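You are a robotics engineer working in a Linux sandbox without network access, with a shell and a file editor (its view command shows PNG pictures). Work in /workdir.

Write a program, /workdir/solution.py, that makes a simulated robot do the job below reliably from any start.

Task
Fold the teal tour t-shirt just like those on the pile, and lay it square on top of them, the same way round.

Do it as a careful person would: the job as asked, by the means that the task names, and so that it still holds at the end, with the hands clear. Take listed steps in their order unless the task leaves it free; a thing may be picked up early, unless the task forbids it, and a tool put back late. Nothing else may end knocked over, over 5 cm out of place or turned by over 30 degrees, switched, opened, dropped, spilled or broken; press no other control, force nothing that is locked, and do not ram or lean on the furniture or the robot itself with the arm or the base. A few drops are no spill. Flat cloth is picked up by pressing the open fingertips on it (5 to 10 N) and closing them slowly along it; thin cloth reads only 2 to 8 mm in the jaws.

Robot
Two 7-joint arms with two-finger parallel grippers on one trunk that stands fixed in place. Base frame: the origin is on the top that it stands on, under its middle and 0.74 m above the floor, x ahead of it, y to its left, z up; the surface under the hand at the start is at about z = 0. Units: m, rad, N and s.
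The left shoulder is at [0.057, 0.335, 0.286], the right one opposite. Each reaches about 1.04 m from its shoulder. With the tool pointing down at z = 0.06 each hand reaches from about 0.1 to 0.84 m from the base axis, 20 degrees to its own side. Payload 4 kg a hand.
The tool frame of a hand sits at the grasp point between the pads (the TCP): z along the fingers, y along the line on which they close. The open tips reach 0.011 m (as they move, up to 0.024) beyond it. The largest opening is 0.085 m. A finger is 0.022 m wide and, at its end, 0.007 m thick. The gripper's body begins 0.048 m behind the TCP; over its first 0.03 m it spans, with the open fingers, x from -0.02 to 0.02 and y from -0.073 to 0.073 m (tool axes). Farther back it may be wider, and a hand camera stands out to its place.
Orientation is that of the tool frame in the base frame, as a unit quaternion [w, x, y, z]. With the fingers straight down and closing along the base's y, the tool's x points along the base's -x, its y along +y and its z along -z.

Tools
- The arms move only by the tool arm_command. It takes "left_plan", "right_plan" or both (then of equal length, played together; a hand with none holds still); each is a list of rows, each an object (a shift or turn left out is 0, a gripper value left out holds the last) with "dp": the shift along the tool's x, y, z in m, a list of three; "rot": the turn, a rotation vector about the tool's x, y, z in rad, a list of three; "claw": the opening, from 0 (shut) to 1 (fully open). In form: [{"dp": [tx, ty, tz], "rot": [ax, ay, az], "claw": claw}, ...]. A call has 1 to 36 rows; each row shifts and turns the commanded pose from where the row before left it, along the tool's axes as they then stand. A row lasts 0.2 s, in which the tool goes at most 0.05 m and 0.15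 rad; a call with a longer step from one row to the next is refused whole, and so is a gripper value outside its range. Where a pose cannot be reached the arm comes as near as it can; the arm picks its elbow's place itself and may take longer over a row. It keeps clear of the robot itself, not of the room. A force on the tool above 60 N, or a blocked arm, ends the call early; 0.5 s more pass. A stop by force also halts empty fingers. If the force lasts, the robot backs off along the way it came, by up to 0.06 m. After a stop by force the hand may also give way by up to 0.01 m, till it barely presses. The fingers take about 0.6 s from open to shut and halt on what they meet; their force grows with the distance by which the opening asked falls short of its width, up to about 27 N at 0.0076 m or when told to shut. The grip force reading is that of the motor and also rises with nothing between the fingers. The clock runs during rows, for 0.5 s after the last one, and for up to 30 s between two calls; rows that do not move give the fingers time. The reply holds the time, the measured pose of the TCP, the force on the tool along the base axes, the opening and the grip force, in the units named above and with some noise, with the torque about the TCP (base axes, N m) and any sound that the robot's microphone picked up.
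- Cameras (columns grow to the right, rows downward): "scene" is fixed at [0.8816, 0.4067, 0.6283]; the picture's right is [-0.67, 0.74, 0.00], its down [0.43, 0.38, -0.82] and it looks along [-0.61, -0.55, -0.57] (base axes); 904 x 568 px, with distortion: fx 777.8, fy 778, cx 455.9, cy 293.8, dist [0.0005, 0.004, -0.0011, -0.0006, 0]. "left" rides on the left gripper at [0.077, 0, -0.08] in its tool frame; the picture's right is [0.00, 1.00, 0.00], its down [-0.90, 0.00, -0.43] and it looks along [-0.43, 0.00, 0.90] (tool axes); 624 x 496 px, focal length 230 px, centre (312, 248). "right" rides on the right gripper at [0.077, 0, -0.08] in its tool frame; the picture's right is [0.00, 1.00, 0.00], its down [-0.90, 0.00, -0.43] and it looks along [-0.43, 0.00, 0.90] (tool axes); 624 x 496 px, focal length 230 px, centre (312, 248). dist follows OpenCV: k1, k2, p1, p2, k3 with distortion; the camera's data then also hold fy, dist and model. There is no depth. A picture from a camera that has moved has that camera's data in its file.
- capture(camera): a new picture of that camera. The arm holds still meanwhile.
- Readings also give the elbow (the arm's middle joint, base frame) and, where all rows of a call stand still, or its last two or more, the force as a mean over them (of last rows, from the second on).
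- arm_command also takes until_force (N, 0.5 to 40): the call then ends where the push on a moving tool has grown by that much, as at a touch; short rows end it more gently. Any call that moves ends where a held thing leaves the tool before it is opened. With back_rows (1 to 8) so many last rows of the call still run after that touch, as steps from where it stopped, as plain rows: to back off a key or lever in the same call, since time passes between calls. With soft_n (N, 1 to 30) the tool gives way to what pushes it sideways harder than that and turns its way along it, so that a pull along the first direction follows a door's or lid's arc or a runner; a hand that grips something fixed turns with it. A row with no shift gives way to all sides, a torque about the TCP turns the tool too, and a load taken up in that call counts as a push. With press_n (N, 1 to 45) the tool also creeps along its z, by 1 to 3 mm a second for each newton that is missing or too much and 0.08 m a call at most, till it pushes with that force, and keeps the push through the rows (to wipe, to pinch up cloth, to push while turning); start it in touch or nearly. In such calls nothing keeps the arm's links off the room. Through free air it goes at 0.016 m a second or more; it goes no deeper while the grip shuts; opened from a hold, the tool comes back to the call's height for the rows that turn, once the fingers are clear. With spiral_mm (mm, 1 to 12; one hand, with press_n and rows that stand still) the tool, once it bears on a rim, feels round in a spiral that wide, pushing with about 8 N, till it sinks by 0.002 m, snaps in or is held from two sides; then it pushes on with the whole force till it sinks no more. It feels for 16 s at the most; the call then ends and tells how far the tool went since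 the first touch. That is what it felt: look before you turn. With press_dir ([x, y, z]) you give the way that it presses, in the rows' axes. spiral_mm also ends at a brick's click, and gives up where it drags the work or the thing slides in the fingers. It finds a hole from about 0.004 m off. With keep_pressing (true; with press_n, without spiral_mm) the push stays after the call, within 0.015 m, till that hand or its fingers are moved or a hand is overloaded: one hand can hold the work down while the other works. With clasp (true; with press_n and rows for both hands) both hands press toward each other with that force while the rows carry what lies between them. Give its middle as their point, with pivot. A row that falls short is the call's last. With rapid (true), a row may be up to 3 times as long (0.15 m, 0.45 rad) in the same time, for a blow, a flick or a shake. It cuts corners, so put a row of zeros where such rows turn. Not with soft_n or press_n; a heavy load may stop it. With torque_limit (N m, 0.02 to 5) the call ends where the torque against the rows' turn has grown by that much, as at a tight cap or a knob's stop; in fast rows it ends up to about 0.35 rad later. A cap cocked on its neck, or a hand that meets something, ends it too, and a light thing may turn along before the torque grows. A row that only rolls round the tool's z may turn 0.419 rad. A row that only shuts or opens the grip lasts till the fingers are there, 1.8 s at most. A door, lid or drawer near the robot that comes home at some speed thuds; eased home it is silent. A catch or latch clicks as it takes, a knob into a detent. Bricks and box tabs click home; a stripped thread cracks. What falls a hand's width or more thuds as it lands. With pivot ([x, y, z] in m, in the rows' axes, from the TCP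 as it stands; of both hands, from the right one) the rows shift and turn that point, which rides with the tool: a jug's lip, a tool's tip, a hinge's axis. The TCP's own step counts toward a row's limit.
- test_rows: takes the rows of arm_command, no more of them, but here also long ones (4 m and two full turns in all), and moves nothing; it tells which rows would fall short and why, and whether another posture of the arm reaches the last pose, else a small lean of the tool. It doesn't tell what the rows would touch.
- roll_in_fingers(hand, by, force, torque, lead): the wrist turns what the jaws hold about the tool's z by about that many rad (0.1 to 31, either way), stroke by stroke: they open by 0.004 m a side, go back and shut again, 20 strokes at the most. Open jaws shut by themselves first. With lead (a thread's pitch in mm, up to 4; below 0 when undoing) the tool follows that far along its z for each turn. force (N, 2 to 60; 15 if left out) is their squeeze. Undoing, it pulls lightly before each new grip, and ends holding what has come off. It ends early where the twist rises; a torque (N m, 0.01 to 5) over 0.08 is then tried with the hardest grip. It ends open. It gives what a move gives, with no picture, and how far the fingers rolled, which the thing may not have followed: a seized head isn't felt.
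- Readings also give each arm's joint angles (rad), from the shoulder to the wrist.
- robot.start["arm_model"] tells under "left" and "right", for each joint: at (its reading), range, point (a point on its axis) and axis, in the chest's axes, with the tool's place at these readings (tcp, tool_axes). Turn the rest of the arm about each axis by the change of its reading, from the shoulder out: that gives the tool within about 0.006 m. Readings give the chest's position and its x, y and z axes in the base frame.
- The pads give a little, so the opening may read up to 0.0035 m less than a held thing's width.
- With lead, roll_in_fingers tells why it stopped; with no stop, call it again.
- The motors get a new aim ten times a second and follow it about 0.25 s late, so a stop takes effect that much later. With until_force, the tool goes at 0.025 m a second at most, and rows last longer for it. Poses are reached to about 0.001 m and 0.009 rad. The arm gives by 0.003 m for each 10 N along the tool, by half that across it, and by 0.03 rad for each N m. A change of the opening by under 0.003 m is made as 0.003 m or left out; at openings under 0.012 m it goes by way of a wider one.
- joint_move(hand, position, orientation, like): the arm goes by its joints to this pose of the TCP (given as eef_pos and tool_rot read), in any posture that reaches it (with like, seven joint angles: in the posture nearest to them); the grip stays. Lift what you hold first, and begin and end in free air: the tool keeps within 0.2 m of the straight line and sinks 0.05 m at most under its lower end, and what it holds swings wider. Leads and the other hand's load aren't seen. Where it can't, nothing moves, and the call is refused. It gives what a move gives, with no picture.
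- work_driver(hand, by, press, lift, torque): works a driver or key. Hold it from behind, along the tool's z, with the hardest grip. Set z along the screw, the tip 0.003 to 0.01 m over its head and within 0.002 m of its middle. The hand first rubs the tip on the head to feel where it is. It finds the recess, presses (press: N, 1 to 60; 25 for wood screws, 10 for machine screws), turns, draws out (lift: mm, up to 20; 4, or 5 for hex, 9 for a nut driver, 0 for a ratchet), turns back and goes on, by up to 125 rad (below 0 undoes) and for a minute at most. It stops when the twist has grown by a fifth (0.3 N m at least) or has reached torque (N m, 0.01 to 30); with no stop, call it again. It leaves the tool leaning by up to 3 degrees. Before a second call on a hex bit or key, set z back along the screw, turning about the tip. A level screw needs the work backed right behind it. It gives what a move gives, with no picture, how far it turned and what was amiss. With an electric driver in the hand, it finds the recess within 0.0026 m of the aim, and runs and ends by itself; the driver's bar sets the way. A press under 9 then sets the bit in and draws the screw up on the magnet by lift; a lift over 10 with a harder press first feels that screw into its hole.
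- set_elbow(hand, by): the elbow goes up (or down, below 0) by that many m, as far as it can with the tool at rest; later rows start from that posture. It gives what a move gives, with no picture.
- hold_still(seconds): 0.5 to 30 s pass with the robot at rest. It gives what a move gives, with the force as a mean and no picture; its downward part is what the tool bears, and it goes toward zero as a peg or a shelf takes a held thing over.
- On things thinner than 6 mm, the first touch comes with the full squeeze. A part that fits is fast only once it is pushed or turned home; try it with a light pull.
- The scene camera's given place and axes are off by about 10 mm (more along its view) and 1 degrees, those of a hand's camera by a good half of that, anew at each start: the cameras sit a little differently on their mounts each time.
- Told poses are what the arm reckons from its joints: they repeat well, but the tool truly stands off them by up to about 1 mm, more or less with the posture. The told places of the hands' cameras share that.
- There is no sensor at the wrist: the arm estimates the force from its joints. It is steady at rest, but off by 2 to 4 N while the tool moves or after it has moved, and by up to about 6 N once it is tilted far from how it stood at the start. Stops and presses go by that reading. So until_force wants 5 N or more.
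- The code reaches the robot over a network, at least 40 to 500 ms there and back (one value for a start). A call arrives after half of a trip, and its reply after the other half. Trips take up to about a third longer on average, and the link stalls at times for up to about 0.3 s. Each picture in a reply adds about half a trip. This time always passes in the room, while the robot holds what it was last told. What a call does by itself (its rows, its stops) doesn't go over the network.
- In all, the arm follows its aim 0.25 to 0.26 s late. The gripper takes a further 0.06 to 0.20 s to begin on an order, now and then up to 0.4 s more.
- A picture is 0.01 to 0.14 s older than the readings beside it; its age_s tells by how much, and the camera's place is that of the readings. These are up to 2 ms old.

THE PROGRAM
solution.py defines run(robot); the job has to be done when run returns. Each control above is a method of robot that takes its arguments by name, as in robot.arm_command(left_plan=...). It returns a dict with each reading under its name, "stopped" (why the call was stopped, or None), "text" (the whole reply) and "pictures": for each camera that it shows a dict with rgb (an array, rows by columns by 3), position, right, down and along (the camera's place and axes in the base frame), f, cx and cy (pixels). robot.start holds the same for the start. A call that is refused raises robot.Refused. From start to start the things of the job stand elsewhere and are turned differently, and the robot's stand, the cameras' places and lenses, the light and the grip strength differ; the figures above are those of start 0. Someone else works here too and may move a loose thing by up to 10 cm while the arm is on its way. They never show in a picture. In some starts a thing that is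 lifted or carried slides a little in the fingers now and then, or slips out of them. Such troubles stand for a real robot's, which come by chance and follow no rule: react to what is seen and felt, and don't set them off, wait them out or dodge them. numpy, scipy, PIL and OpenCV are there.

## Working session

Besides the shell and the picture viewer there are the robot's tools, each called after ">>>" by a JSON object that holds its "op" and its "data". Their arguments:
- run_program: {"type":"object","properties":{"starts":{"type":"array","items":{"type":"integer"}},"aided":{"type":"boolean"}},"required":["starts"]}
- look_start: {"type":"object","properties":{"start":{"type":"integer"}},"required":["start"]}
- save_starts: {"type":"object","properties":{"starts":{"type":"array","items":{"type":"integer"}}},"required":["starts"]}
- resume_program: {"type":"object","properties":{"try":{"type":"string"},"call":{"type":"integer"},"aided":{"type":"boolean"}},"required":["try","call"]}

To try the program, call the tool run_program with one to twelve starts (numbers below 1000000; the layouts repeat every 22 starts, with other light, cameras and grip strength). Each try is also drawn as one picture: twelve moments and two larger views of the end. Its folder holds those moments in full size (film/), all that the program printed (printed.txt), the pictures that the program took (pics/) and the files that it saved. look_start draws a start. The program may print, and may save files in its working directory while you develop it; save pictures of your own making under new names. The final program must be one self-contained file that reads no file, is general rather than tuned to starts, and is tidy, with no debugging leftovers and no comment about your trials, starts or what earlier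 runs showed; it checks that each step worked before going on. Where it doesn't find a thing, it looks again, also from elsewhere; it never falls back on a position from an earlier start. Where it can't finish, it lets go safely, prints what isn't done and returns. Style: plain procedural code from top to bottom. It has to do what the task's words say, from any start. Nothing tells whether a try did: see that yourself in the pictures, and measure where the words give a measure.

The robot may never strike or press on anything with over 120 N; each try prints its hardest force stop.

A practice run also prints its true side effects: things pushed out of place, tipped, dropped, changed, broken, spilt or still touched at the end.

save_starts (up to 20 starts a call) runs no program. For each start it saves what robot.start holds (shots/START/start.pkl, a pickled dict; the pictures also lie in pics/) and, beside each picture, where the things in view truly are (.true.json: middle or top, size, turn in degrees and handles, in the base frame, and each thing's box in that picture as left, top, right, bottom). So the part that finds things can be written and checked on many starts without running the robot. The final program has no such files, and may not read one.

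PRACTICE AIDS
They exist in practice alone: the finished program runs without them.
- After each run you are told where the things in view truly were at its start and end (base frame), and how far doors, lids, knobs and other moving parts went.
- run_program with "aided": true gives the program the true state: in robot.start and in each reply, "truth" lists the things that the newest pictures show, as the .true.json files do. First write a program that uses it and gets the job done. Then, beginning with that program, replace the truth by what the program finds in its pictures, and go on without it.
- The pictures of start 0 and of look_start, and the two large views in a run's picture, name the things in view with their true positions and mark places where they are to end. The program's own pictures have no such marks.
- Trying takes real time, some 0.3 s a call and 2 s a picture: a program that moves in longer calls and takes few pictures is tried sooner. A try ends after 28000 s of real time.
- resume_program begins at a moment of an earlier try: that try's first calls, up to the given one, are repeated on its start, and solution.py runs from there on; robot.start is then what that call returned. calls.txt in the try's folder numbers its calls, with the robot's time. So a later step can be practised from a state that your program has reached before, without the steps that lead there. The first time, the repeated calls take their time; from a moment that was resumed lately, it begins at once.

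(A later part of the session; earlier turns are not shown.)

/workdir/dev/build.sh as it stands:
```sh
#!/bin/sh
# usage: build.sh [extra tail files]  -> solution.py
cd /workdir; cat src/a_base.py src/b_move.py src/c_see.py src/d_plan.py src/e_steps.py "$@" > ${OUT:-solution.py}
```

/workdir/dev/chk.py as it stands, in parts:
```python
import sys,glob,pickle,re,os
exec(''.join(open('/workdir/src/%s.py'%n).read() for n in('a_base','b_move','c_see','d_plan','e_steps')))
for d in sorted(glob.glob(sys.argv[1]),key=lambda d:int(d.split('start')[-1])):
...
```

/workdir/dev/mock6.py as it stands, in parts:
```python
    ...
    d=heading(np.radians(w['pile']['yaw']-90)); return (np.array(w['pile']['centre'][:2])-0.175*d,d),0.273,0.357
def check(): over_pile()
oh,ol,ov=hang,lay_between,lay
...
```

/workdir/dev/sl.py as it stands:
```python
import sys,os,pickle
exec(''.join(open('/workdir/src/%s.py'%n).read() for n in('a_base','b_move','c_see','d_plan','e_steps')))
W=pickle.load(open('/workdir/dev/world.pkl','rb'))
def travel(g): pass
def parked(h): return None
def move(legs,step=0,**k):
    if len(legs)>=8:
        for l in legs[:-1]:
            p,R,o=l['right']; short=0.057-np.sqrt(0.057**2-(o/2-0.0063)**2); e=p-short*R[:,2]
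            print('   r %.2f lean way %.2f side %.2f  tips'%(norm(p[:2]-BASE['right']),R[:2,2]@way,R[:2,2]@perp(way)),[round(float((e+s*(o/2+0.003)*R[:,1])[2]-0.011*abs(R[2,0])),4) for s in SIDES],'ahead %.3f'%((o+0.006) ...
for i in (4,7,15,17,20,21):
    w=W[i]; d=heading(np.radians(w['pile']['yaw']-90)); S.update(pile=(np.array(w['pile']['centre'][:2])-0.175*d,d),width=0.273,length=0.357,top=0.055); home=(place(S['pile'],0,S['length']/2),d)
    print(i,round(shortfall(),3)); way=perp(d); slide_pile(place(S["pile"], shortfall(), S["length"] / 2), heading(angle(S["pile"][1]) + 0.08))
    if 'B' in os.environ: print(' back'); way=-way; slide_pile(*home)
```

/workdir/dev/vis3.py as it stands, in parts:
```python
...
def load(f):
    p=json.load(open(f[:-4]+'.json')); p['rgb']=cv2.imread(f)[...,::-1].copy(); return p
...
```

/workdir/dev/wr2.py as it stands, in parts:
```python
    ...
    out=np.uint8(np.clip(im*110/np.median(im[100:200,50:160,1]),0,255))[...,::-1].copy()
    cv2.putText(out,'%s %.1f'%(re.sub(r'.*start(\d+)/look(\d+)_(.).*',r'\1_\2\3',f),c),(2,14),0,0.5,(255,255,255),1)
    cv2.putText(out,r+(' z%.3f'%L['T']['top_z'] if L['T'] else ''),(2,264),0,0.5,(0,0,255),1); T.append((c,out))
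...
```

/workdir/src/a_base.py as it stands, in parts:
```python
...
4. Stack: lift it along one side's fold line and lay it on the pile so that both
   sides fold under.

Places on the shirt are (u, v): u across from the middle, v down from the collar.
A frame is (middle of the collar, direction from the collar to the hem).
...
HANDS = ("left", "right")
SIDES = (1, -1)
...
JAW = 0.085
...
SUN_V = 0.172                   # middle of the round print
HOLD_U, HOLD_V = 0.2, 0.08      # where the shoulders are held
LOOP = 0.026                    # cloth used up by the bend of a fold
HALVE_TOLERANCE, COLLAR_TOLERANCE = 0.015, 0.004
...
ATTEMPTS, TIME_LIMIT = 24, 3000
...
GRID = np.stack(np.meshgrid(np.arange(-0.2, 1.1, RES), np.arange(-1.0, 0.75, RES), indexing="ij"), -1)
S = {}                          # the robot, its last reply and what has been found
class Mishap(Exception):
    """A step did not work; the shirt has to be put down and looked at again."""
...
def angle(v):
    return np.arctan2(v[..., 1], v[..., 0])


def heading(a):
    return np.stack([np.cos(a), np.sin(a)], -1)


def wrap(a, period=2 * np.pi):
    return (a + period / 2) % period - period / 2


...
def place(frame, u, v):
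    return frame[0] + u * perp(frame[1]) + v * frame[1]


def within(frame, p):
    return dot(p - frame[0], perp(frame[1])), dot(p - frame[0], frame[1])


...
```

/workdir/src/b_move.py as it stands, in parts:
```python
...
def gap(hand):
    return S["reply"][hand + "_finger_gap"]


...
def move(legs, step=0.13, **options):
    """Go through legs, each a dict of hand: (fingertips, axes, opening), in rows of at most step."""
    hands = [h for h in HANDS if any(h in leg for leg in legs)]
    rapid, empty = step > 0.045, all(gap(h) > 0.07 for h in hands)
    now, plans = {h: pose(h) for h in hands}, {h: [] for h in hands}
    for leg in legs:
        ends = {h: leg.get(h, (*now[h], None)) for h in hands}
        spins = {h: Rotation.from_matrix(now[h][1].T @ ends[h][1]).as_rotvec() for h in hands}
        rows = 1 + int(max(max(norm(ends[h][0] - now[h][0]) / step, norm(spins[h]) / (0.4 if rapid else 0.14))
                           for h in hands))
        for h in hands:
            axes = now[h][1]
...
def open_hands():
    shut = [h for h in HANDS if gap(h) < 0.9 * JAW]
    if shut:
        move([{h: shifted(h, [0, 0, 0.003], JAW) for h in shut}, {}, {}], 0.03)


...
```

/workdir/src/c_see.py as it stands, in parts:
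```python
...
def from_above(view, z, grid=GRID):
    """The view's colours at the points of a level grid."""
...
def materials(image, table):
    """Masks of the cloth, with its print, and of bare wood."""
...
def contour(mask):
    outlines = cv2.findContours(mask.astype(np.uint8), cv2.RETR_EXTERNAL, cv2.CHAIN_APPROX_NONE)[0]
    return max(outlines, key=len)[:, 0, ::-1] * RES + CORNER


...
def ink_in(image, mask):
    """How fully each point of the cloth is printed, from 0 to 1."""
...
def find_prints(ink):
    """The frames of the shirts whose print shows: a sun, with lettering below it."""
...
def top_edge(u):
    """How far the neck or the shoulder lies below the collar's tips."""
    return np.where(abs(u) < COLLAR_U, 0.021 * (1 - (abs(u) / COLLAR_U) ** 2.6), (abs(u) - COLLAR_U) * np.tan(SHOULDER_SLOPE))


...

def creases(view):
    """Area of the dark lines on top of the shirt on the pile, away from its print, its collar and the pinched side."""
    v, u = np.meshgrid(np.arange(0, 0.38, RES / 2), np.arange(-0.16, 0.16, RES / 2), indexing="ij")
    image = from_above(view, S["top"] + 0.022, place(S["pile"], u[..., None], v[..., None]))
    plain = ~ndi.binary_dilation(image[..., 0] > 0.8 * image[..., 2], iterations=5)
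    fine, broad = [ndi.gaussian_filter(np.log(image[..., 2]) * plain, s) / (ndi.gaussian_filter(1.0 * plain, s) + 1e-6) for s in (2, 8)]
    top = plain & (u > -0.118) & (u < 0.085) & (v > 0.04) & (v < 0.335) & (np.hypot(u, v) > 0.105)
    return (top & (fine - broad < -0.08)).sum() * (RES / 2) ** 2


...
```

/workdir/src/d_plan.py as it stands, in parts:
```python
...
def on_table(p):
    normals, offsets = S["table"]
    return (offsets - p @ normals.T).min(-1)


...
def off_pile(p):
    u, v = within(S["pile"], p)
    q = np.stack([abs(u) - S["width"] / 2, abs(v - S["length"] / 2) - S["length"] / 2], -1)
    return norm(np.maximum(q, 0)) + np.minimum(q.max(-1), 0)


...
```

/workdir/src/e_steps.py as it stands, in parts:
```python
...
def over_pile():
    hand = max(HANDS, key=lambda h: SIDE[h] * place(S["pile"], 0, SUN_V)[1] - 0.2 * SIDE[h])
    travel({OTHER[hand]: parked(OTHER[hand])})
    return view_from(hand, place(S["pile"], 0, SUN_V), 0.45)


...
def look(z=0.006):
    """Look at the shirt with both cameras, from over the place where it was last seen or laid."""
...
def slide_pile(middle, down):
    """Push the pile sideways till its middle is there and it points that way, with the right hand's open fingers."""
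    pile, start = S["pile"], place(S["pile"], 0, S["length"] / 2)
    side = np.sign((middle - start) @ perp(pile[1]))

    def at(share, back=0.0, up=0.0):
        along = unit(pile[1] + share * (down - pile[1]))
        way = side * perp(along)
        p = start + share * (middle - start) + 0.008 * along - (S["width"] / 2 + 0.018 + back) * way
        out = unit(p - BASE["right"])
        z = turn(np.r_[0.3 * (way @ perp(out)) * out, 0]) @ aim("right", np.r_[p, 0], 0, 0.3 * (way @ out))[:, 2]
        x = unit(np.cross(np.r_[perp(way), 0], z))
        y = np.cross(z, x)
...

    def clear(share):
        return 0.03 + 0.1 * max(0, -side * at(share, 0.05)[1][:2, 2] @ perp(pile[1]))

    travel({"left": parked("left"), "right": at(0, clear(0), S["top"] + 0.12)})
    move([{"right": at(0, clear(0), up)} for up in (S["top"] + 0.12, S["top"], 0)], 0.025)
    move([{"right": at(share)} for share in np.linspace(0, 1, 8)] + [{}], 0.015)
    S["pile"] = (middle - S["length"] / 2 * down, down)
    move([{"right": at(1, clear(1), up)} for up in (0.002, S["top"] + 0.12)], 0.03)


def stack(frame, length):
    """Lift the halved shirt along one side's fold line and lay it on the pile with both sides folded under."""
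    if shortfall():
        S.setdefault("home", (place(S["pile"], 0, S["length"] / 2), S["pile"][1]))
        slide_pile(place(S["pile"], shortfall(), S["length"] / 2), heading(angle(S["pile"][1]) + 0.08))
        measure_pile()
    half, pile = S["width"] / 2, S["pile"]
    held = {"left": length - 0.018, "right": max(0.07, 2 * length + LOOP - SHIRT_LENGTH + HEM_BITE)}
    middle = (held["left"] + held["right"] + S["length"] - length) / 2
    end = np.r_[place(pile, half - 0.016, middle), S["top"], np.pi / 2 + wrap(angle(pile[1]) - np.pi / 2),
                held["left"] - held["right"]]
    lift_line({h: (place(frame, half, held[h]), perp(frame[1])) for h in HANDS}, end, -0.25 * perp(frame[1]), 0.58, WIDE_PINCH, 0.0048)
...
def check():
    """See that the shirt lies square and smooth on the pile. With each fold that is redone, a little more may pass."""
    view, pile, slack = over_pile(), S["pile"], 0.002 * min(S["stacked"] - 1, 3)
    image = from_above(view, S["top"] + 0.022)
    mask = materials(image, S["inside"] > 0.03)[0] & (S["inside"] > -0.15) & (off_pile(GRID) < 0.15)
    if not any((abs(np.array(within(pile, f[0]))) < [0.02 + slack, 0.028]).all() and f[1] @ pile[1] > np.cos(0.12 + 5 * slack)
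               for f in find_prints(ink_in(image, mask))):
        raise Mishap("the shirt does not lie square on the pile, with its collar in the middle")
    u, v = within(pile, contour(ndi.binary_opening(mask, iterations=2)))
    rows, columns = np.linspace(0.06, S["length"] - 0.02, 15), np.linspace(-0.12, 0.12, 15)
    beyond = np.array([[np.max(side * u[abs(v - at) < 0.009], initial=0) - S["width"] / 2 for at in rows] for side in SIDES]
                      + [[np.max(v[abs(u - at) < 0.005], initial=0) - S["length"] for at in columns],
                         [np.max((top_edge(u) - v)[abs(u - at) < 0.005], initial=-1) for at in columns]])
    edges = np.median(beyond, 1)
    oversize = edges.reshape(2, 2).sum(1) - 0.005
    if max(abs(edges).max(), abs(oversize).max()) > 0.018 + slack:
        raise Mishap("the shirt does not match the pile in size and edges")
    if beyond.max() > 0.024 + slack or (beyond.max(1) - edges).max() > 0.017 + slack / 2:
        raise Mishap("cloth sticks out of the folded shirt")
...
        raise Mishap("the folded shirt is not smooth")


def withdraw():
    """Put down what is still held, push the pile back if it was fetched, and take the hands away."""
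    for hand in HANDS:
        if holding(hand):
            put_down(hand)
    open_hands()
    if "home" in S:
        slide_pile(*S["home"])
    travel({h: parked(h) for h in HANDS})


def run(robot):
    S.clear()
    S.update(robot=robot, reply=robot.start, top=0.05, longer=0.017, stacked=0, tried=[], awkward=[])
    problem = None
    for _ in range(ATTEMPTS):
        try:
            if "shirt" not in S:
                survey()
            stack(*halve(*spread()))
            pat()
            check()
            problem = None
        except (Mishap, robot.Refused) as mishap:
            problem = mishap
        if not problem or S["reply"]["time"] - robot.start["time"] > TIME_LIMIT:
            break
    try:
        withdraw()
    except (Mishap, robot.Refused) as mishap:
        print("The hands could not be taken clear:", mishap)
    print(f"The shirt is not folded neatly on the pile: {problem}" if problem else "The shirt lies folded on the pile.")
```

View /workdir/pics/t0.png

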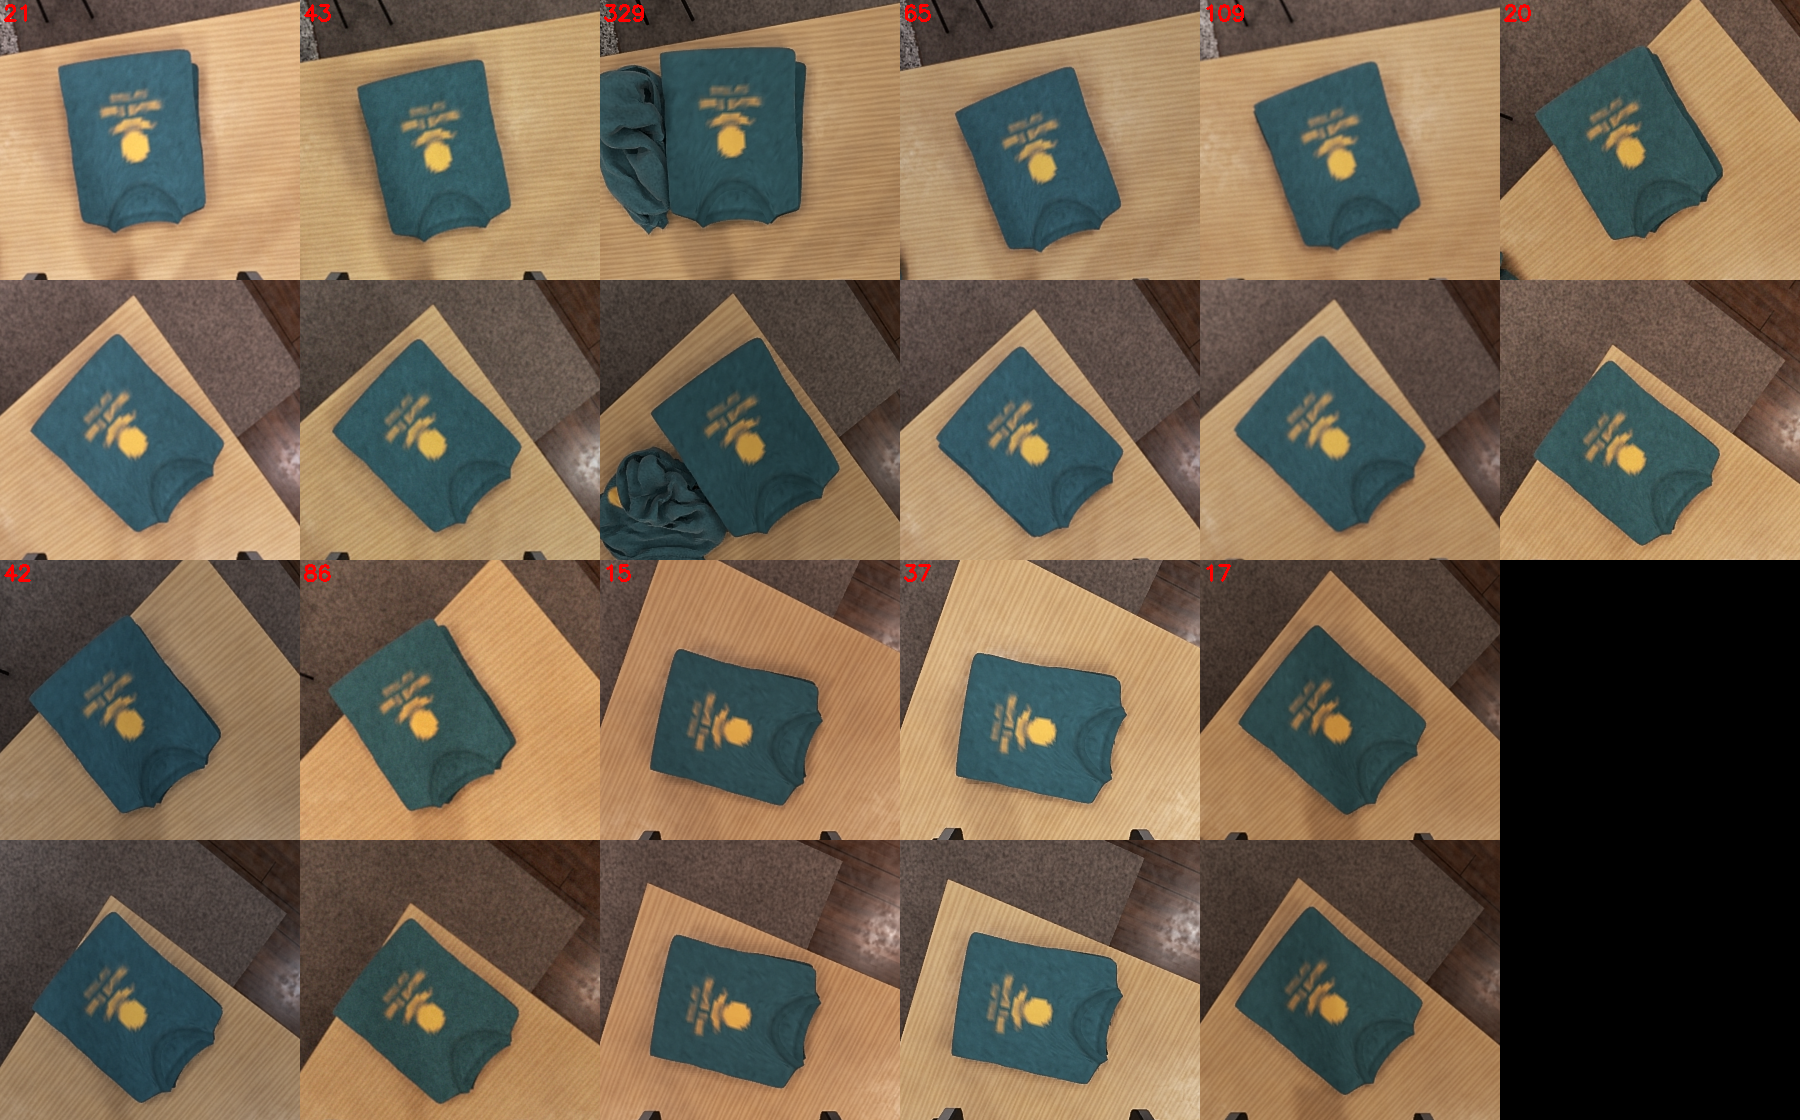

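```bash
cd /workdir; python - <<'EOF'
def sub(path, old, new):
    s=open(path).read(); assert s.count(old)==1,(path,old,s.count(old)); open(path,'w').write(s.replace(old,new))
A,B,C,D,E=['src/%s.py'%n for n in('a_base','b_move','c_see','d_plan','e_steps')]
sub(B,"all(gap(h) > 0.07 for h in hands)","all(gap(h) > 0.026 for h in hands)")
sub(E,'''    """Push the pile sideways till its middle is there and it points that way, with the right hand's open fingers."""''',
'''    """Push the pile sideways till its middle is there and it points that way. The right hand's fingertips are
    kept a little apart and just over the table, so that both bear on the bottom shirt."""''')
sub(E,"return np.r_[p, up + 0.005 + 0.013 * z[2] + 0.046 * abs(y[2]) + 0.011 * abs(x[2])], np.c_[x, y, z], JAW",
"return np.r_[p, up + 0.0007 + 0.02 * abs(y[2]) + 0.011 * abs(x[2])], np.c_[x, y, z], 0.033")
sub(E,'''    move([{"right": at(1, clear(1), up)} for up in (0.002, S["top"] + 0.12)], 0.03)
''','''    move([{"right": at(1, clear(1), up)} for up in (0.002, S["top"] + 0.12)], 0.03)
    open_hands()


def push_back():
    """Push the pile back to where it was fetched from."""
    for _ in range(2):
        slide_pile(*S["home"])
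        off = min((within(S["pile"], place(f, 0, SUN_V))[0] for f in on_pile(over_pile())[1]), key=abs, default=0)
        if abs(off) < 0.04:
            return
        S["pile"] = (place(S["pile"], off, 0), S["pile"][1])
    raise Mishap("the pile is not back in its place")
''')
sub(E,'''    image = from_above(view, S["top"] + 0.022)
    mask = materials(image, S["inside"] > 0.03)[0] & (S["inside"] > -0.15) & (off_pile(GRID) < 0.15)
''','''    mask, prints = on_pile(view)
''')
sub(E,"for f in find_prints(ink_in(image, mask))):","for f in prints):")
sub(E,'''        slide_pile(*S["home"])
    travel({h: parked(h) for h in HANDS})''','''        push_back()
    travel({h: parked(h) for h in HANDS})''')
sub(E,'print("The hands could not be taken clear:", mishap)','print("Clearing up is not done:", mishap)')
sub(C,'''def creases(view):''','''def on_pile(view):
    """Mask of the cloth on and about the pile, and the frames of the prints that show there."""
    image = from_above(view, S["top"] + PACKET)
    mask = materials(image, S["inside"] > 0.03)[0] & (S["inside"] > -0.15) & (off_pile(GRID) < 0.15)
    return mask, find_prints(ink_in(image, mask))


def creases(view):''')
sub(C,'from_above(view, S["top"] + 0.022, place(','from_above(view, S["top"] + PACKET, place(')
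sub(A,"LOOP = 0.026 ","PACKET = 0.022                  # thickness of the folded shirt near its edges\nLOOP = 0.026 ")
EOF
python dev/sl.py | sed -n '1,3p;37,40p;46,54p'; sed -n '/^def slide_pile/,$p' src/e_steps.py
```

```text
4 0.037
   r 0.86 lean way -0.29 side -0.39  tips [0.0017, 0.0161] ahead -0.005
   r 0.86 lean way -0.28 side -0.39  tips [0.0017, 0.0159] ahead -0.005
def slide_pile(middle, down):
    """Push the pile sideways till its middle is there and it points that way. The right hand's fingertips are
    kept a little apart and just over the table, so that both bear on the bottom shirt."""
    pile, start = S["pile"], place(S["pile"], 0, S["length"] / 2)
    side = np.sign((middle - start) @ perp(pile[1]))

    def at(share, back=0.0, up=0.0):
        along = unit(pile[1] + share * (down - pile[1]))
        way = side * perp(along)
        p = start + share * (middle - start) + 0.008 * along - (S["width"] / 2 + 0.018 + back) * way
        out = unit(p - BASE["right"])
        z = turn(np.r_[0.3 * (way @ perp(out)) * out, 0]) @ aim("right", np.r_[p, 0], 0, 0.3 * (way @ out))[:, 2]
        x = unit(np.cross(np.r_[perp(way), 0], z))
        y = np.cross(z, x)
        return np.r_[p, up + 0.0007 + 0.02 * abs(y[2]) + 0.011 * abs(x[2])], np.c_[x, y, z], 0.033

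    def clear(share):
        return 0.03 + 0.1 * max(0, -side * at(share, 0.05)[1][:2, 2] @ perp(pile[1]))

    travel({"left": parked("left"), "right": at(0, clear(0), S["top"] + 0.12)})
    move([{"right": at(0, clear(0), up)} for up in (S["top"] + 0.12, S["top"], 0)], 0.025)
    move([{"right": at(share)} for share in np.linspace(0, 1, 8)] + [{}], 0.015)
    S["pile"] = (middle - S["length"] / 2 * down, down)
    move([{"right": at(1, clear(1), up)} for up in (0.002, S["top"] + 0.12)], 0.03)
    open_hands()


def push_back():
    """Push the pile back to where it was fetched from."""
    for _ in range(2):
        slide_pile(*S["home"])
        off = min((within(S["pile"], place(f, 0, SUN_V))[0] for f in on_pile(over_pile())[1]), key=abs, default=0)
        if abs(off) < 0.04:
            return
        S["pile"] = (place(S["pile"], off, 0), S["pile"][1])
    raise Mishap("the pile is not back in its place")


def stack(frame, length):
    """Lift the halved shirt along one side's fold line and lay it on the pile with both sides folded under."""
    if shortfall():
        S.setdefault("home", (place(S["pile"], 0, S["length"] / 2), S["pile"][1]))
        slide_pile(place(S["pile"], shortfall(), S["length"] / 2), heading(angle(S["pile"][1]) + 0.08))
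        measure_pile()
    half, pile = S["width"] / 2, S["pile"]
    held = {"left": length - 0.018, "right": max(0.07, 2 * length + LOOP - SHIRT_LENGTH + HEM_BITE)}
    middle = (held["left"] + held["right"] + S["length"] - length) / 2
    end = np.r_[place(pile, half - 0.016, middle), S["top"], np.pi / 2 + wrap(angle(pile[1]) - np.pi / 2),
                held["left"] - held["right"]]
    lift_line({h: (place(frame, half, held[h]), perp(frame[1])) for h in HANDS}, end, -0.25 * perp(frame[1]), 0.58, WIDE_PINCH, 0.0048)
    lean = -aim("left", np.r_[place(pile, -half, length), S["top"] + 0.2], 0)[:2, 2] @ perp(pile[1])
    share = np.clip((lean - 0.5) / 0.4, 0, 1)       # cloth hangs off a leaning tool beyond its tips
    lay(end, -perp(pile[1]), stack_track(), share * (0.065 * perp(pile[1]) - 0.05 * pile[1]), 0.11 * share)
    let_go(HANDS, 0.02 * perp(pile[1]))
    S.update(shirt=place(pile, 0, SUN_V), tried=[], stacked=S["stacked"] + 1)


def stack_track(lead=0.1):
    hanging, fold = S["width"] / 2 + 0.216, S["width"] + 0.01
    first = 2 * fold + 0.012 - hanging
    return [(first - lead - 0.01, hanging + lead + 0.01), (fold + 0.015, hanging - fold - 0.015 + first), (0.01, 0.032), (0, 0.02)]


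def pat():
    """Press the folds flat, lightly, with the right hand's half open fingers."""
    spots = [goal("right", np.r_[place(S["pile"], side * 0.1, v), S["top"] + 0.024], 0, 0.05)
             for side in SIDES for v in (0.07, 0.2, 0.32)[::side]]
    travel({"left": parked("left"), "right": goal("right", spots[0][0] + [0, 0, 0.12], 0)})
    for p, axes, opening in spots:
        move([{"right": (p + [0, 0, up], axes, opening)} for up in (0.065, 0.03, 0, 0, 0.03, 0.065)], 0.04)
    move([{"right": shifted("right", [0, 0, 0.05], JAW)}], 0.04)


def check():
    """See that the shirt lies square and smooth on the pile. With each fold that is redone, a little more may pass."""
    view, pile, slack = over_pile(), S["pile"], 0.002 * min(S["stacked"] - 1, 3)
    mask, prints = on_pile(view)
    if not any((abs(np.array(within(pile, f[0]))) < [0.02 + slack, 0.028]).all() and f[1] @ pile[1] > np.cos(0.12 + 5 * slack)
               for f in prints):
        raise Mishap("the shirt does not lie square on the pile, with its collar in the middle")
    u, v = within(pile, contour(ndi.binary_opening(mask, iterations=2)))
    rows, columns = np.linspace(0.06, S["length"] - 0.02, 15), np.linspace(-0.12, 0.12, 15)
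    beyond = np.array([[np.max(side * u[abs(v - at) < 0.009], initial=0) - S["width"] / 2 for at in rows] for side in SIDES]
                      + [[np.max(v[abs(u - at) < 0.005], initial=0) - S["length"] for at in columns],
                         [np.max((top_edge(u) - v)[abs(u - at) < 0.005], initial=-1) for at in columns]])
    edges = np.median(beyond, 1)
    oversize = edges.reshape(2, 2).sum(1) - 0.005
    if max(abs(edges).max(), abs(oversize).max()) > 0.018 + slack:
        raise Mishap("the shirt does not match the pile in size and edges")
    if beyond.max() > 0.024 + slack or (beyond.max(1) - edges).max() > 0.017 + slack / 2:
        raise Mishap("cloth sticks out of the folded shirt")
    if creases(view) > CREASE_TOLERANCE * (1 + 300 * slack):
        raise Mishap("the folded shirt is not smooth")


def withdraw():
    """Put down what is still held, push the pile back if it was fetched, and take the hands away."""
    for hand in HANDS:
        if holding(hand):
            put_down(hand)
    open_hands()
    if "home" in S:
        push_back()
    travel({h: parked(h) for h in HANDS})


def run(robot):
    S.clear()
    S.update(robot=robot, reply=robot.start, top=0.05, longer=0.017, stacked=0, tried=[], awkward=[])
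    problem = None
    for _ in range(ATTEMPTS):
        try:
            if "shirt" not in S:
                survey()
            stack(*halve(*spread()))
            pat()
            check()
            problem = None
        except (Mishap, robot.Refused) as mishap:
            problem = mishap
        if not problem or S["reply"]["time"] - robot.start["time"] > TIME_LIMIT:
            break
    try:
        withdraw()
    except (Mishap, robot.Refused) as mishap:
        print("Clearing up is not done:", mishap)
    print(f"The shirt is not folded neatly on the pile: {problem}" if problem else "The shirt lies folded on the pile.")Traceback (most recent call last):
  File "/workdir/dev/sl.py", line 13, in <module>
    print(i,round(shortfall(),3)); way=perp(d); slide_pile(place(S["pile"], shortfall(), S["length"] / 2), heading(angle(S["pile"][1]) + 0.08))
                                                ~~~~~~~~~~^^^^^^^^^^^^^^^^^^^^^^^^^^^^^^^^^^^^^^^^^^^^^^^^^^^^^^^^^^^^^^^^^^^^^^^^^^^^^^^^^^^^^
  File "<string>", line 1062, in slide_pile
  File "<string>", line 304, in open_hands
  File "<string>", line 128, in gap
KeyError: 'reply'
```

```bash
cd /workdir; cat dev/chk.py | head -30; cat > dev/chk2.py <<'EOF'
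import sys,glob,pickle,re,os
src=''.join(open('/workdir/src/%s.py'%n).read() for n in('a_base','b_move','c_see','d_plan','e_steps'))
exec(src)
for f in sorted(sum([glob.glob(g) for g in sys.argv[1:]],[])):
    L=pickle.load(open(f,'rb')); S.clear(); S.update(L['S']); S['inside']=on_table(GRID); pile=S['pile']; view=L['data'][0]
    mask,prints=on_pile(view)
    u, v = within(pile, contour(ndi.binary_opening(mask, iterations=2)))
    rows, columns = np.linspace(0.06, S["length"] - 0.02, 15), np.linspace(-0.12, 0.12, 15)
    beyond = np.array([[np.max(side * u[abs(v - at) < 0.009], initial=0) - S["width"] / 2 for at in rows] for side in SIDES]
                      + [[np.max(v[abs(u - at) < 0.005], initial=0) - S["length"] for at in columns],
                         [np.max((top_edge(u) - v)[abs(u - at) < 0.005], initial=-1) for at in columns]])
    edges=np.median(beyond,1); mm=lambda a:' '.join('%3d'%round(1e3*x) for x in np.ravel(a))
    p=prints[0] if prints else pile; T=L['T']; P=L['P']; d=heading(np.radians(P['yaw']-90)); F=(np.array(P['centre'][:2]),d)
    C=np.array([within(F,np.array(c[:2])) for c in T['corners']])
    print('%-9s'%re.sub(r'.*start(\d+)/look(\d+)_(.).*',r'\1_\2\3',f),'edges',mm(edges),'| out',mm(beyond.max(1)-edges),'| max',mm(beyond.max()),'| collar',mm(within(pile,p[0])),'turn %4.1f'%np.degrees(wrap(angle(p[1])-angle(pile[1]))),'cr %4.1f'%(creases(view)*1e4),'| true corners',mm([C[:,0].max(),-C[:,0].min(),C[:,1].max(),-C[:,1].min()]),'z',mm(T['top_z']))
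EOF
python dev/chk2.py 'runs/02[01]_*/look*_stacked.pkl' 'runs/021_*/look*_patted.pkl'
```

```text
import sys,glob,pickle,re,os
exec(''.join(open('/workdir/src/%s.py'%n).read() for n in('a_base','b_move','c_see','d_plan','e_steps')))
for d in sorted(glob.glob(sys.argv[1]),key=lambda d:int(d.split('start')[-1])):
    for f in sorted(glob.glob(d+'/look*stacked.pkl')):
        L=pickle.load(open(f,'rb')); S.clear(); S.update(L['S']); S['inside']=on_table(GRID); P=S['pile']
        C=np.array(sorted((within(P,np.array(p[:2]))+(p[2],) for p in L['T']['corners']),key=lambda p:(p[1]>0.2,p[0]))) if L['T'] else 0
        print(d[5:],np.round([S['width'],S['length'],S['top']],3),np.round(C,3).tolist(), 'cam',np.round(within(P,np.array(L['data'][0][1]['position'][:2])),2),round(L['data'][0][1]['position'][2],2))
        for dz in (0.022,):
            im=from_above(L['data'][0],S['top']+dz); m=materials(im,S['inside']>0.03)[0]&(S['inside']>-0.15)&(off_pile(GRID)<0.15)
            u,v=within(P,contour(ndi.binary_opening(m,iterations=2)))
            vs=np.linspace(0.06,S['length']-0.02,7); us=np.linspace(-0.12,0.12,7)
            print('   far ',np.round([u[abs(v-a)<0.005].min() for a in vs],3),'near',np.round([u[abs(v-a)<0.005].max() for a in vs],3))
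            print('   foot',np.round([v[abs(u-a)<0.005].max() for a in us],3),'top',np.round([v[abs(u-a)<0.005].min()-top_edge(a) for a in us],3))
110_11s   edges   7   1  -2   6 | out   3   3  11   5 | max  11 | collar  19  -9 turn -0.1 cr  0.0 | true corners 145 130 167 156 z 122
111_09s   edges   4  -5   2   3 | out   2   2  12   7 | max  14 | collar   7  -8 turn -0.1 cr  0.0 | true corners 136 136 184 165 z  98
112_11s   edges   4   5   8   3 | out   2   1  13   7 | max  22 | collar   8 -11 turn -1.3 cr  0.0 | true corners 135 145 184 161 z 102
115_32s   edges  -2  -6   9  -1 | out   5  13   8   3 | max  17 | collar  14  -9 turn -9.0 cr  3.8 | true corners 127 150 190 146 z 105
118_16s   edges   3   4   8  -5 | out   1   6   6   6 | max  14 | collar   8  -2 turn  4.4 cr  0.0 | true corners 146 144 180 158 z  96
123_19s   edges   6   1   3   5 | out   2   2   7   3 | max  10 | collar   6  -5 turn  0.3 cr  0.8 | true corners 136 130 182 161 z  99
124_23s   edges   2  16  -3   4 | out   2   9   3   6 | max  25 | collar   3 -12 turn -0.4 cr  0.0 | true corners 139 141 172 161 z 103
125_18s   edges   6  -4  -8   0 | out   5   2   5  16 | max  16 | collar  -9 -20 turn -0.5 cr  4.2 | true corners 133 129 161 176 z 104
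130_11s   edges   5   6   6  -6 | out   5   5   7  10 | max  13 | collar  -5  13 turn  2.3 cr  0.1 | true corners 140 140 182 144 z 101
135_22s   edges   5  10  -4  -7 | out   1  11   4   3 | max  21 | collar   6  -1 turn -1.8 cr  0.5 | true corners 132 144 169 154 z 108
135_23p   edges   6  10  -4  -8 | out   1  11   3   4 | max  21 | collar   7  -1 turn -2.1 cr  0.4 | true corners 133 145 169 154 z 101
136_11s   edges   3   7   3  -4 | out   2   8   2  10 | max  15 | collar  18 -18 turn -3.9 cr 11.9 | true corners 135 157 175 159 z 110
136_12p   edges   4   8   3  -4 | out   2   7   2  10 | max  15 | collar  15 -19 turn -3.1 cr 11.3 | true corners 136 157 175 160 z 107
136_23s   edges  11  10   3   3 | out   1   3   7   3 | max  13 | collar   5   1 turn  1.4 cr  0.1 | true corners 148 149 182 156 z  96
138_07s   edges   5   9   2   6 | out   4   2   8   6 | max  12 | collar  -3 -22 turn  2.3 cr  0.1 | true corners 136 139 179 169 z 104
138_08p   edges   6   9   2   6 | out   3   1   4   6 | max  12 | collar  -2 -21 turn  2.1 cr  0.3 | true corners 138 139 179 169 z  99
138_22s   edges   1   2  11   3 | out   4   5  22   4 | max  33 | collar   9 -13 turn -1.7 cr  3.5 | true corners 135 133 195 157 z 106
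138_33s   edges   3  13   9   0 | out   2  13  11   8 | max  25 | collar   0 -10 turn  2.1 cr  2.9 | true corners 139 155 185 158 z 102
139_27s   edges   5  -2   8  -1 | out   1   2  14   6 | max  22 | collar   9   5 turn  2.0 cr 10.1 | true corners 137 132 190 163 z 107
139_28p   edges   5  -1   7  -1 | out   1   3  12   6 | max  19 | collar   7   5 turn  2.1 cr  6.7 | true corners 139 132 189 164 z 101
141_13s   edges   2   5   4  -8 | out   4  17   8  11 | max  22 | collar   3  -6 turn  4.4 cr  4.4 | true corners 132 156 188 163 z 111
141_14p   edges   3   5   4  -8 | out   4  17   8  11 | max  22 | collar   4  -6 turn  4.2 cr  3.5 | true corners 133 156 188 165 z 111
142_07s   edges   3  -1   2   4 | out   2   5  22   6 | max  23 | collar  -4 -10 turn  2.1 cr  0.0 | true corners 133 146 190 167 z 105
142_20s   edges   2  14  11  -3 | out   3   3  14  12 | max  25 | collar  15  -9 turn  0.1 cr  0.0 | true corners 132 150 187 147 z 100
142_21p   edges   2  15  10  -1 | out   3   3  13  11 | max  23 | collar  13  -9 turn  0.5 cr  0.0 | true corners 132 150 187 147 z  98
143_11s   edges  17  18   3   6 | out  12   3  20   2 | max  28 | collar  10 -16 turn  2.4 cr  0.9 | true corners 151 149 184 148 z 100
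143_24s   edges   7   5   6  -1 | out   3   2   9   8 | max  15 | collar   9 -13 turn -1.1 cr  0.2 | true corners 131 110 180 180 z 108
143_25p   edges   8   4   5  -2 | out   8   3   5  10 | max  17 | collar   8 -12 turn -1.1 cr  0.1 | true corners 132 111 181 180 z 100
144_09s   edges   1  13   5   0 | out   5   4   6   7 | max  17 | collar   2  -4 turn -0.2 cr  0.0 | true corners 138 138 180 162 z 101
144_10p   edges   1  13   4   0 | out   6   6   6   7 | max  19 | collar   1  -5 turn  0.1 cr  0.0 | true corners 139 141 180 162 z  98
148_09s   edges   7  -8   4   5 | out   1   2  16   4 | max  20 | collar   0  -9 turn  2.3 cr  0.0 | true corners 138 125 188 166 z 107
148_10p   edges   8  -8   3   5 | out   1   2  14   5 | max  16 | collar  -1  -9 turn  2.5 cr  0.0 | true corners 139 126 189 166 z 100
149_21s   edges   7   7  -1   0 | out   1   3   9   9 | max  10 | collar  17 -12 turn  0.4 cr  1.6 | true corners 143 131 169 153 z  98
149_22p   edges   7   7  -3   0 | out   1   3   8   9 | max  10 | collar  17 -12 turn  0.4 cr  1.1 | true corners 143 131 170 153 z  96
151_13s   edges   6  21   4   9 | out   3   2   7   3 | max  23 | collar  13  -2 turn -1.2 cr  0.2 | true corners 148 154 172 157 z  99
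151_30s   edges   3   4  18  -3 | out   2   3  14   2 | max  32 | collar  15  -5 turn -1.5 cr  1.2 | true corners 135 144 187 145 z 110
329_22s   edges   8  51  10   4 | out   3   8   7   4 | max  59 | collar  -2 -14 turn -1.1 cr  0.2 | true corners 135 146 179 161 z 106
```

```bash
cd /workdir; ls runs/023_start21; head -c 900 runs/023_start21/calls.txt; cat runs/023_start21/pics/004_left.json | head -c 600; python - <<'EOF'
def sub(path, old, new):
    s=open(path).read(); assert s.count(old)==1,(path,old,s.count(old)); open(path,'w').write(s.replace(old,new))
A,B,C,D,E=['src/%s.py'%n for n in('a_base','b_move','c_see','d_plan','e_steps')]
sub(E,"(beyond.max(1) - edges).max() > 0.017 + slack / 2","(beyond.max(1) - edges).max() > 0.0135 + slack / 4")
sub(E,"""            problem = mishap
        if not problem or S["reply"]["time"] - robot.start["time"] > TIME_LIMIT:
            break
""","""            problem = mishap
        if not problem or S["reply"]["time"] - robot.start["time"] > TIME_LIMIT:
            break
        print(f"Starting over at {S['reply']['time']:.0f} s: {problem}")
""")
EOF
python dev/mock6.py 21 14 4 2>&1 | grep -v "!!!!\|   in " | tr '\n' ' '
```

```text
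calls.txt
film
film.png
log.txt
look01_survey.pkl
look02_pick_up.pkl
pics
printed.txt
solution.py
top01_survey.png
top02_pick_up.png
1 4.5 s joint_move
2 16.2 s joint_move
3 16.4 s capture
4 16.6 s capture
5 24.7 s joint_move
6 32.6 s joint_move
7 32.8 s capture
8 33.0 s capture
9 37.0 s joint_move
10 41.1 s joint_move
11 41.3 s capture
12 41.5 s capture
13 44.1 s joint_move
14 46.8 s joint_move
15 46.9 s capture
16 47.2 s capture
17 49.1 s joint_move
18 50.9 s joint_move
19 51.1 s capture
20 51.4 s capture
21 59.0 s joint_move
22 62.1 s joint_move
23 62.3 s capture
24 66.7 s joint_move
25 72.2 s joint_move
26 72.4 s capture
27 72.6 s capture
28 75.3 s joint_move
29 78.5 s joint_move
30 79.6 s arm_command
31 83.5 s arm_command
32 88.5 s arm_command
33 89.9 s arm_command
34 91.0 s arm_command
35 96.6 s joint_move
36 97.5 s joint_move
37 101.4 s joint_move
38 102.4 s joint_move
39 105.0 s arm_command
40 107.7 s arm_command
41 110.0 s arm_command
42 112.3 s arm_command
43 114.6 s arm_command
44 116.9 s arm_command
45 118{"position": [0.4452, 0.0963, 0.4878], "right": [-0.9937, -0.0676, -0.089], "down": [-0.0972, 0.9162, 0.3886], "along": [0.0553, 0.3949, -0.9171], "f": 230.2, "cx": 312.0, "cy": 248.0, "age_s": 0.033}===== 21    lay left 1    halve side 1 t 160    clipped by 0.035 stack Traceback (most recent call last):   File "/workdir/dev/mock6.py", line 47, in <module>     w=W[i]; m=M(i); m.start['time']=0; st.clear(); st.update(state='heap',n=0); print('=====',i); run(m); print('   t %.0f'%m.t)                                                                                                   ~~~^^^   File "<string>", line 1162, in run   File "<string>", line 1140, in withdraw   File "<string>", line 1069, in push_back   File "<string>", line 572, in on_pile TypeError: unsupported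 operand type(s) for &: 'NoneType' and 'bool' 
```

```bash
cd /workdir; sed -i 's/^def check(): over_pile()/def check(): over_pile()\ndef on_pile(v): return None,[S["pile"]]/' dev/mock6.py; python - <<'EOF'
def sub(path, old, new):
    s=open(path).read(); assert s.count(old)==1,(path,old,s.count(old)); open(path,'w').write(s.replace(old,new))
sub('src/a_base.py',"""   sides fold under.

""","""   sides fold under. A pile that is out of reach is pushed nearer for this, and back.
5. Pat it flat and check it from above. Whatever goes wrong leads back to step 2.

""")
EOF
python dev/mock6.py 21 14 4 2>&1 | grep -v "!!!!\|   in " | tr '\n' ' '; dev/build.sh; python -m pyflakes solution.py 2>&1 | head; wc solution.py; awk 'length>135' solution.py | wc -l; sed -n '/^def pick_up/,/^def halve_track/p' solution.py
```

```text
===== 21    lay left 1    halve side 1 t 160    clipped by 0.035 stack The shirt lies folded on the pile.    t 348 ===== 14    lay left 1    halve side 1 t 157    clipped by 0.073 halve The shirt lies folded on the pile.    t 292 ===== 4    lay left 1    halve side 1 t 155    clipped by 0.021 stack The shirt lies folded on the pile.    t 340 
python3.13: No module named pyflakes
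 1166  7643 56583 solution.py
1
def pick_up():
    """Pinch the shirt, however it lies, where it sticks out most. Gives the hand that holds it."""
    shirt = look(0.01)
    if not shirt:
        S["shirt"] = place(S["pile"], 0, SUN_V)
        shirt = look(0.01)
    if shirt:
        outline = shirt["outline"]
        tried = sum(0.1 * (norm(outline - p) < 0.04) for p in S["tried"])
        scores = {h: norm(outline - S["shirt"]) + ease_at(h, outline) - tried + 4 * S["spread"][h, 1][1] for h in HANDS}
        hand = max(HANDS, key=lambda h: scores[h].max())
        corner = outline[scores[hand].argmax()]
        if off_pile(corner) > 0.03 and off_pile(outline).max() > 0.09:
            S["tried"].append(corner)
            travel({OTHER[hand]: parked(OTHER[hand])})
            take(hand, shirt, corner)
            return hand
    spot = min((place(S["pile"], u, v) for u, v in ((0, 0.04), (0.04, 0.15), (-0.04, 0.23))),      # it lies on the pile
               key=lambda p: sum(norm(p - before) < 0.03 for before in S["tried"]))
    hand = min(HANDS, key=lambda h: norm(spot - BASE[h]))
    S["tried"].append(spot)
    travel({OTHER[hand]: parked(OTHER[hand])})
    pinch({hand: grip_pose(hand, np.r_[spot, S["top"] + 0.006], perp(S["pile"][1]))}, 0.045)
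    return hand


def put_down(hand):
    """Lower what this hand holds onto a free part of the table, and let go."""
    other, site = OTHER[hand], S["hang"][hand][0]
    move([{other: shifted(other, [0, 0, 0.05], JAW)}, {}, {other: parked(other)}])
    move([{hand: goal(hand, np.r_[p, z], twist_of(hand))} for p, z in
          ((tip(hand)[:2], 0.6), (place(site, 0, 0.15), 0.6), (place(site, 0, 0.25), 0.1))], 0.06)
    open_hands()


def hang(hand, low):
    """Let the shirt hang from this hand, lay its lowest end on the table and take that with the other hand."""
    other, site = OTHER[hand], S["hang"][hand][0]
    if norm(tip(other) - parked(other)[0]) > 0.05:
        rise = [0, 0, max(0.005, 0.2 - tip(other)[2])]
        move([{other: shifted(other, [0, 0, 0.002], JAW)}, {}, {other: shifted(other, rise)}, {other: parked(other)}])
    back = next((v for v in np.arange(-0.26, -0.06, 0.02) if on_table(place(site, 0, v)) > INLAND), -0.06)
    start, end = [np.array([azimuth(hand, p), norm(p[:2] - BASE[hand]), max(0.4, p[2]), twist])
                  for p, twist in ((tip(hand), twist_of(hand)), (np.r_[place(site, 0, back), 0.8], 0))]
    way = [start + (end - start) * [s, s, min(1, 1.8 * s), s] for s in np.r_[0, eased(15)]]
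    move([{hand: goal(hand, np.r_[BASE[hand] + min(r, 0.88) * heading(a), z], twist)} for a, r, z, twist in way], 0.1)
    move([{hand: goal(hand, np.r_[place(site, 0, v), z], 0)} for v, z in np.linspace([back + 0.06, 0.76], [0.44, low], 3)], 0.055)
    S["shirt"] = place(site, 0, 0.2)
    if not holding(hand):
        raise Mishap("the cloth slipped out of the fingers")
    shirt = find_shirt([view_from(other, place(site, 0, 0.04), 0.36)], 0.005)
    if shirt:
        outline = shirt["outline"]
        far = norm(outline - tip(hand)[:2]) * (within(site, outline)[1] < 0.36)
        best = (far + 0.15 * ease_at(other, outline)).argmax()
        if far[best] > 0.2:
            return take(other, shirt, outline[best])
    put_down(hand)
    raise Mishap("the shirt does not hang down to the table")


def lay_between(hand, sleeve):
    """Stretch the shirt between the two held corners and lay it down. Gives the site."""
    site = S["spread"][hand, sleeve][0]
    end = np.r_[site[0], 0, np.pi / 2 + wrap(angle(-sleeve * SIDE[hand] * site[1])), min(max(line()[4], 0.56), 0.66)]
    move([{h: goal(h, np.r_[tip(h)[:2], 0.42], twist_of(h)) for h in HANDS}], 0.07)
    glide(end + np.r_[0.25 * site[1], 0.55, 0, 0])
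    move([{h: shifted(h, np.r_[SIDE[h] * (0.735 - end[4]) / 2 * heading(end[3]), 0]) for h in HANDS}], 0.02, until_force=6)
    end[4] = line()[4] - 0.008 * bool(S["reply"]["stopped"])
    lay(end, site[1], [(0.46, 0.44), (0.4, 0.39), (0.07, 0.085), (-0.01, S["top"] + 0.016)])
    let_go(HANDS, -0.03 * site[1])
    S["shirt"] = place(site, 0, 0.2)
    return site


def shoulders(collar, out=HOLD_U, depth=0.016):
    """For each side, where to pinch the shoulder and the way in from its edge."""
    frame, run, found = (collar[:2], heading(collar[2])), (out - COLLAR_U) / np.cos(SHOULDER_SLOPE), {}
    for side, slope in ((1, collar[3]), (-1, collar[4])):
        inward = frame[1] * np.cos(slope) - side * perp(frame[1]) * np.sin(slope)
        edge = place(frame, side * (COLLAR_U * collar[5] + run * np.cos(slope)), run * np.sin(slope))
        found[side] = edge + depth * inward, inward
    return found


def sleeves_out(shirt, collar):
    """Whether no sleeve is folded back over or under its shoulder, as far as can be seen."""
    return all(norm(shirt["points"] - p).min() < 0.015 or room(p) < 0.03 for p, _ in shoulders(collar, 0.28, 0.025).values())


def hold_margin(spots, side):
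    """Below 0 by as much as the shoulders are too hard to take, the one at this side of u with the left hand."""
    return min(0, both(spots[side][0], spots[-side][0], 0.14, 0.8) + 0.015, *(room(p) - 0.02 for p, _ in spots.values()))


def corner_at(shirt, scores):
    """The sharp corner of the shirt's outline that scores best, and its score."""
    outline, disc = shirt["outline"], np.hypot(*np.mgrid[-26:27, -26:27]) <= 26
    covered = field(cv2.filter2D((shirt["mask"] | shirt["hidden"]).astype(np.float32), -1, disc / disc.sum()))(outline)
    scores = scores - 6 * np.maximum(covered - 0.29, 0) + 3 * np.minimum(room(outline) - 0.02, 0)
    return outline[(covered + (norm(outline - outline[scores.argmax()]) > 0.03)).argmin()], scores.max()


def spread():
    """Lay the shirt face up so that both shoulders lie open. Gives them, and the side of u that the left hand gets."""
    hand = next((h for h in HANDS[::-1] if holding(h)), None)
    if not hand:
        open_hands()
        hand = pick_up()
    hang(hand, 0.34)
    hang(OTHER[hand], 0.44)
    sleeve = 1
    for attempt in range(4):
        site = lay_between(hand, sleeve)
        shirt = look()
        if not shirt:
            break
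        outline, (misfit, collar) = shirt["outline"], find_collar(shirt)
        face = 1 if max(ink.sum() for ink in shirt["inks"]) > 15 else -1
        if misfit < 0.0034 and min(collar[3:5]) > 0.25:
            frame, spots = (collar[:2], heading(collar[2])), shoulders(collar)
            tips = {side * face: corner_at(shirt, -norm(outline - place(frame, side * 0.35, 0.15))) for side in SIDES}
            margins = {s: hold_margin(spots, s) + min(0, side_margin(s) + 0.008) for s in SIDES}
            side = max(SIDES, key=lambda s: (margins[s], S["halve"][s][1]))
            if face > 0 and sleeves_out(shirt, collar):
                if margins[side] > -0.005 - 0.003 * min(len(S["awkward"]), 5):
                    return spots, side
                S["awkward"].append((hand, sleeve))
        else:
            along, out = within(site, outline)
            corner, score = corner_at(shirt, out + 0.5 * sleeve * along - (out < 0.08))
            tips = {face * (-sleeve if sleeve * within(site, corner)[0] > -0.05 else sleeve): (corner, score)}
        hand, sleeve = max(((h, side) for h in HANDS for side in tips),
                           key=lambda k: (ease_at(k[0], tips[k[1]][0]) + tips[k[1]][1] + 3 * min(S["spread"][k][1], 0.03)
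                                          - 0.08 * S["awkward"].count(k)))
        if attempt < 3:
            travel({OTHER[hand]: parked(OTHER[hand])})
            take(hand, shirt, tips[sleeve][0])
            hang(hand, 0.44)
    raise Mishap("the collar does not come to lie open")


# ---------------------------------------------------------------- folding

def lift_line(spots, end, toward, z, opening, least):
    """Pinch at each hand's (place, closing direction) and peel the cloth off the table."""
    later = wrap(end[3] - angle(spots["left"][0] - spots["right"][0]))
    ends = {h: end[:2] + SIDE[h] * end[4] / 2 * heading(end[3]) for h in HANDS}
    pinch({h: grip_pose(h, np.r_[spot, 0], closing, later - azimuth(h, ends[h]) + azimuth(h, spot), spots[OTHER[h]][0])
           for h, (spot, closing) in spots.items()}, opening, least)
    glide(np.r_[inland(line()[:2] + toward), z, line()[3], end[4]])


def halve(spots, side):
    """Lay the shirt down by its shoulders with the hem folded under. Gives its frame and length."""
    wanted = S["length"] - 0.003
    for _ in range(2):
        site = S["halve"][side][0]
        end = np.r_[place(site, 0, HOLD_V), 0, np.pi / 2 + wrap(angle(side * site[1])), 2 * HOLD_U - 0.01]
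        lift_line({h: spots[side * SIDE[h]] for h in HANDS}, end, 0.2 * unit(spots[1][1] + spots[-1][1]), 0.68, 0.04, 0.0018)
        lay(end, site[1], halve_track(wanted + S["longer"]), SKEW * perp(site[1]))
        let_go(HANDS, -0.02 * site[1])
        S["shirt"] = place(site, 0, SUN_V)
        measure_pile()
        frame, length, spots = halved_frame(look(0.012))
        if abs(length - wanted) < 0.06:
            S["longer"] += 0.3 * (wanted - length)
        if abs(length - wanted) < HALVE_TOLERANCE:
            return frame, length
        if length < wanted or hold_margin(spots, side) < 0:     # if too long, the shoulders lie clear of the hem below
            break
    raise Mishap("the fold across is not in its place")


def halve_track(length):
```

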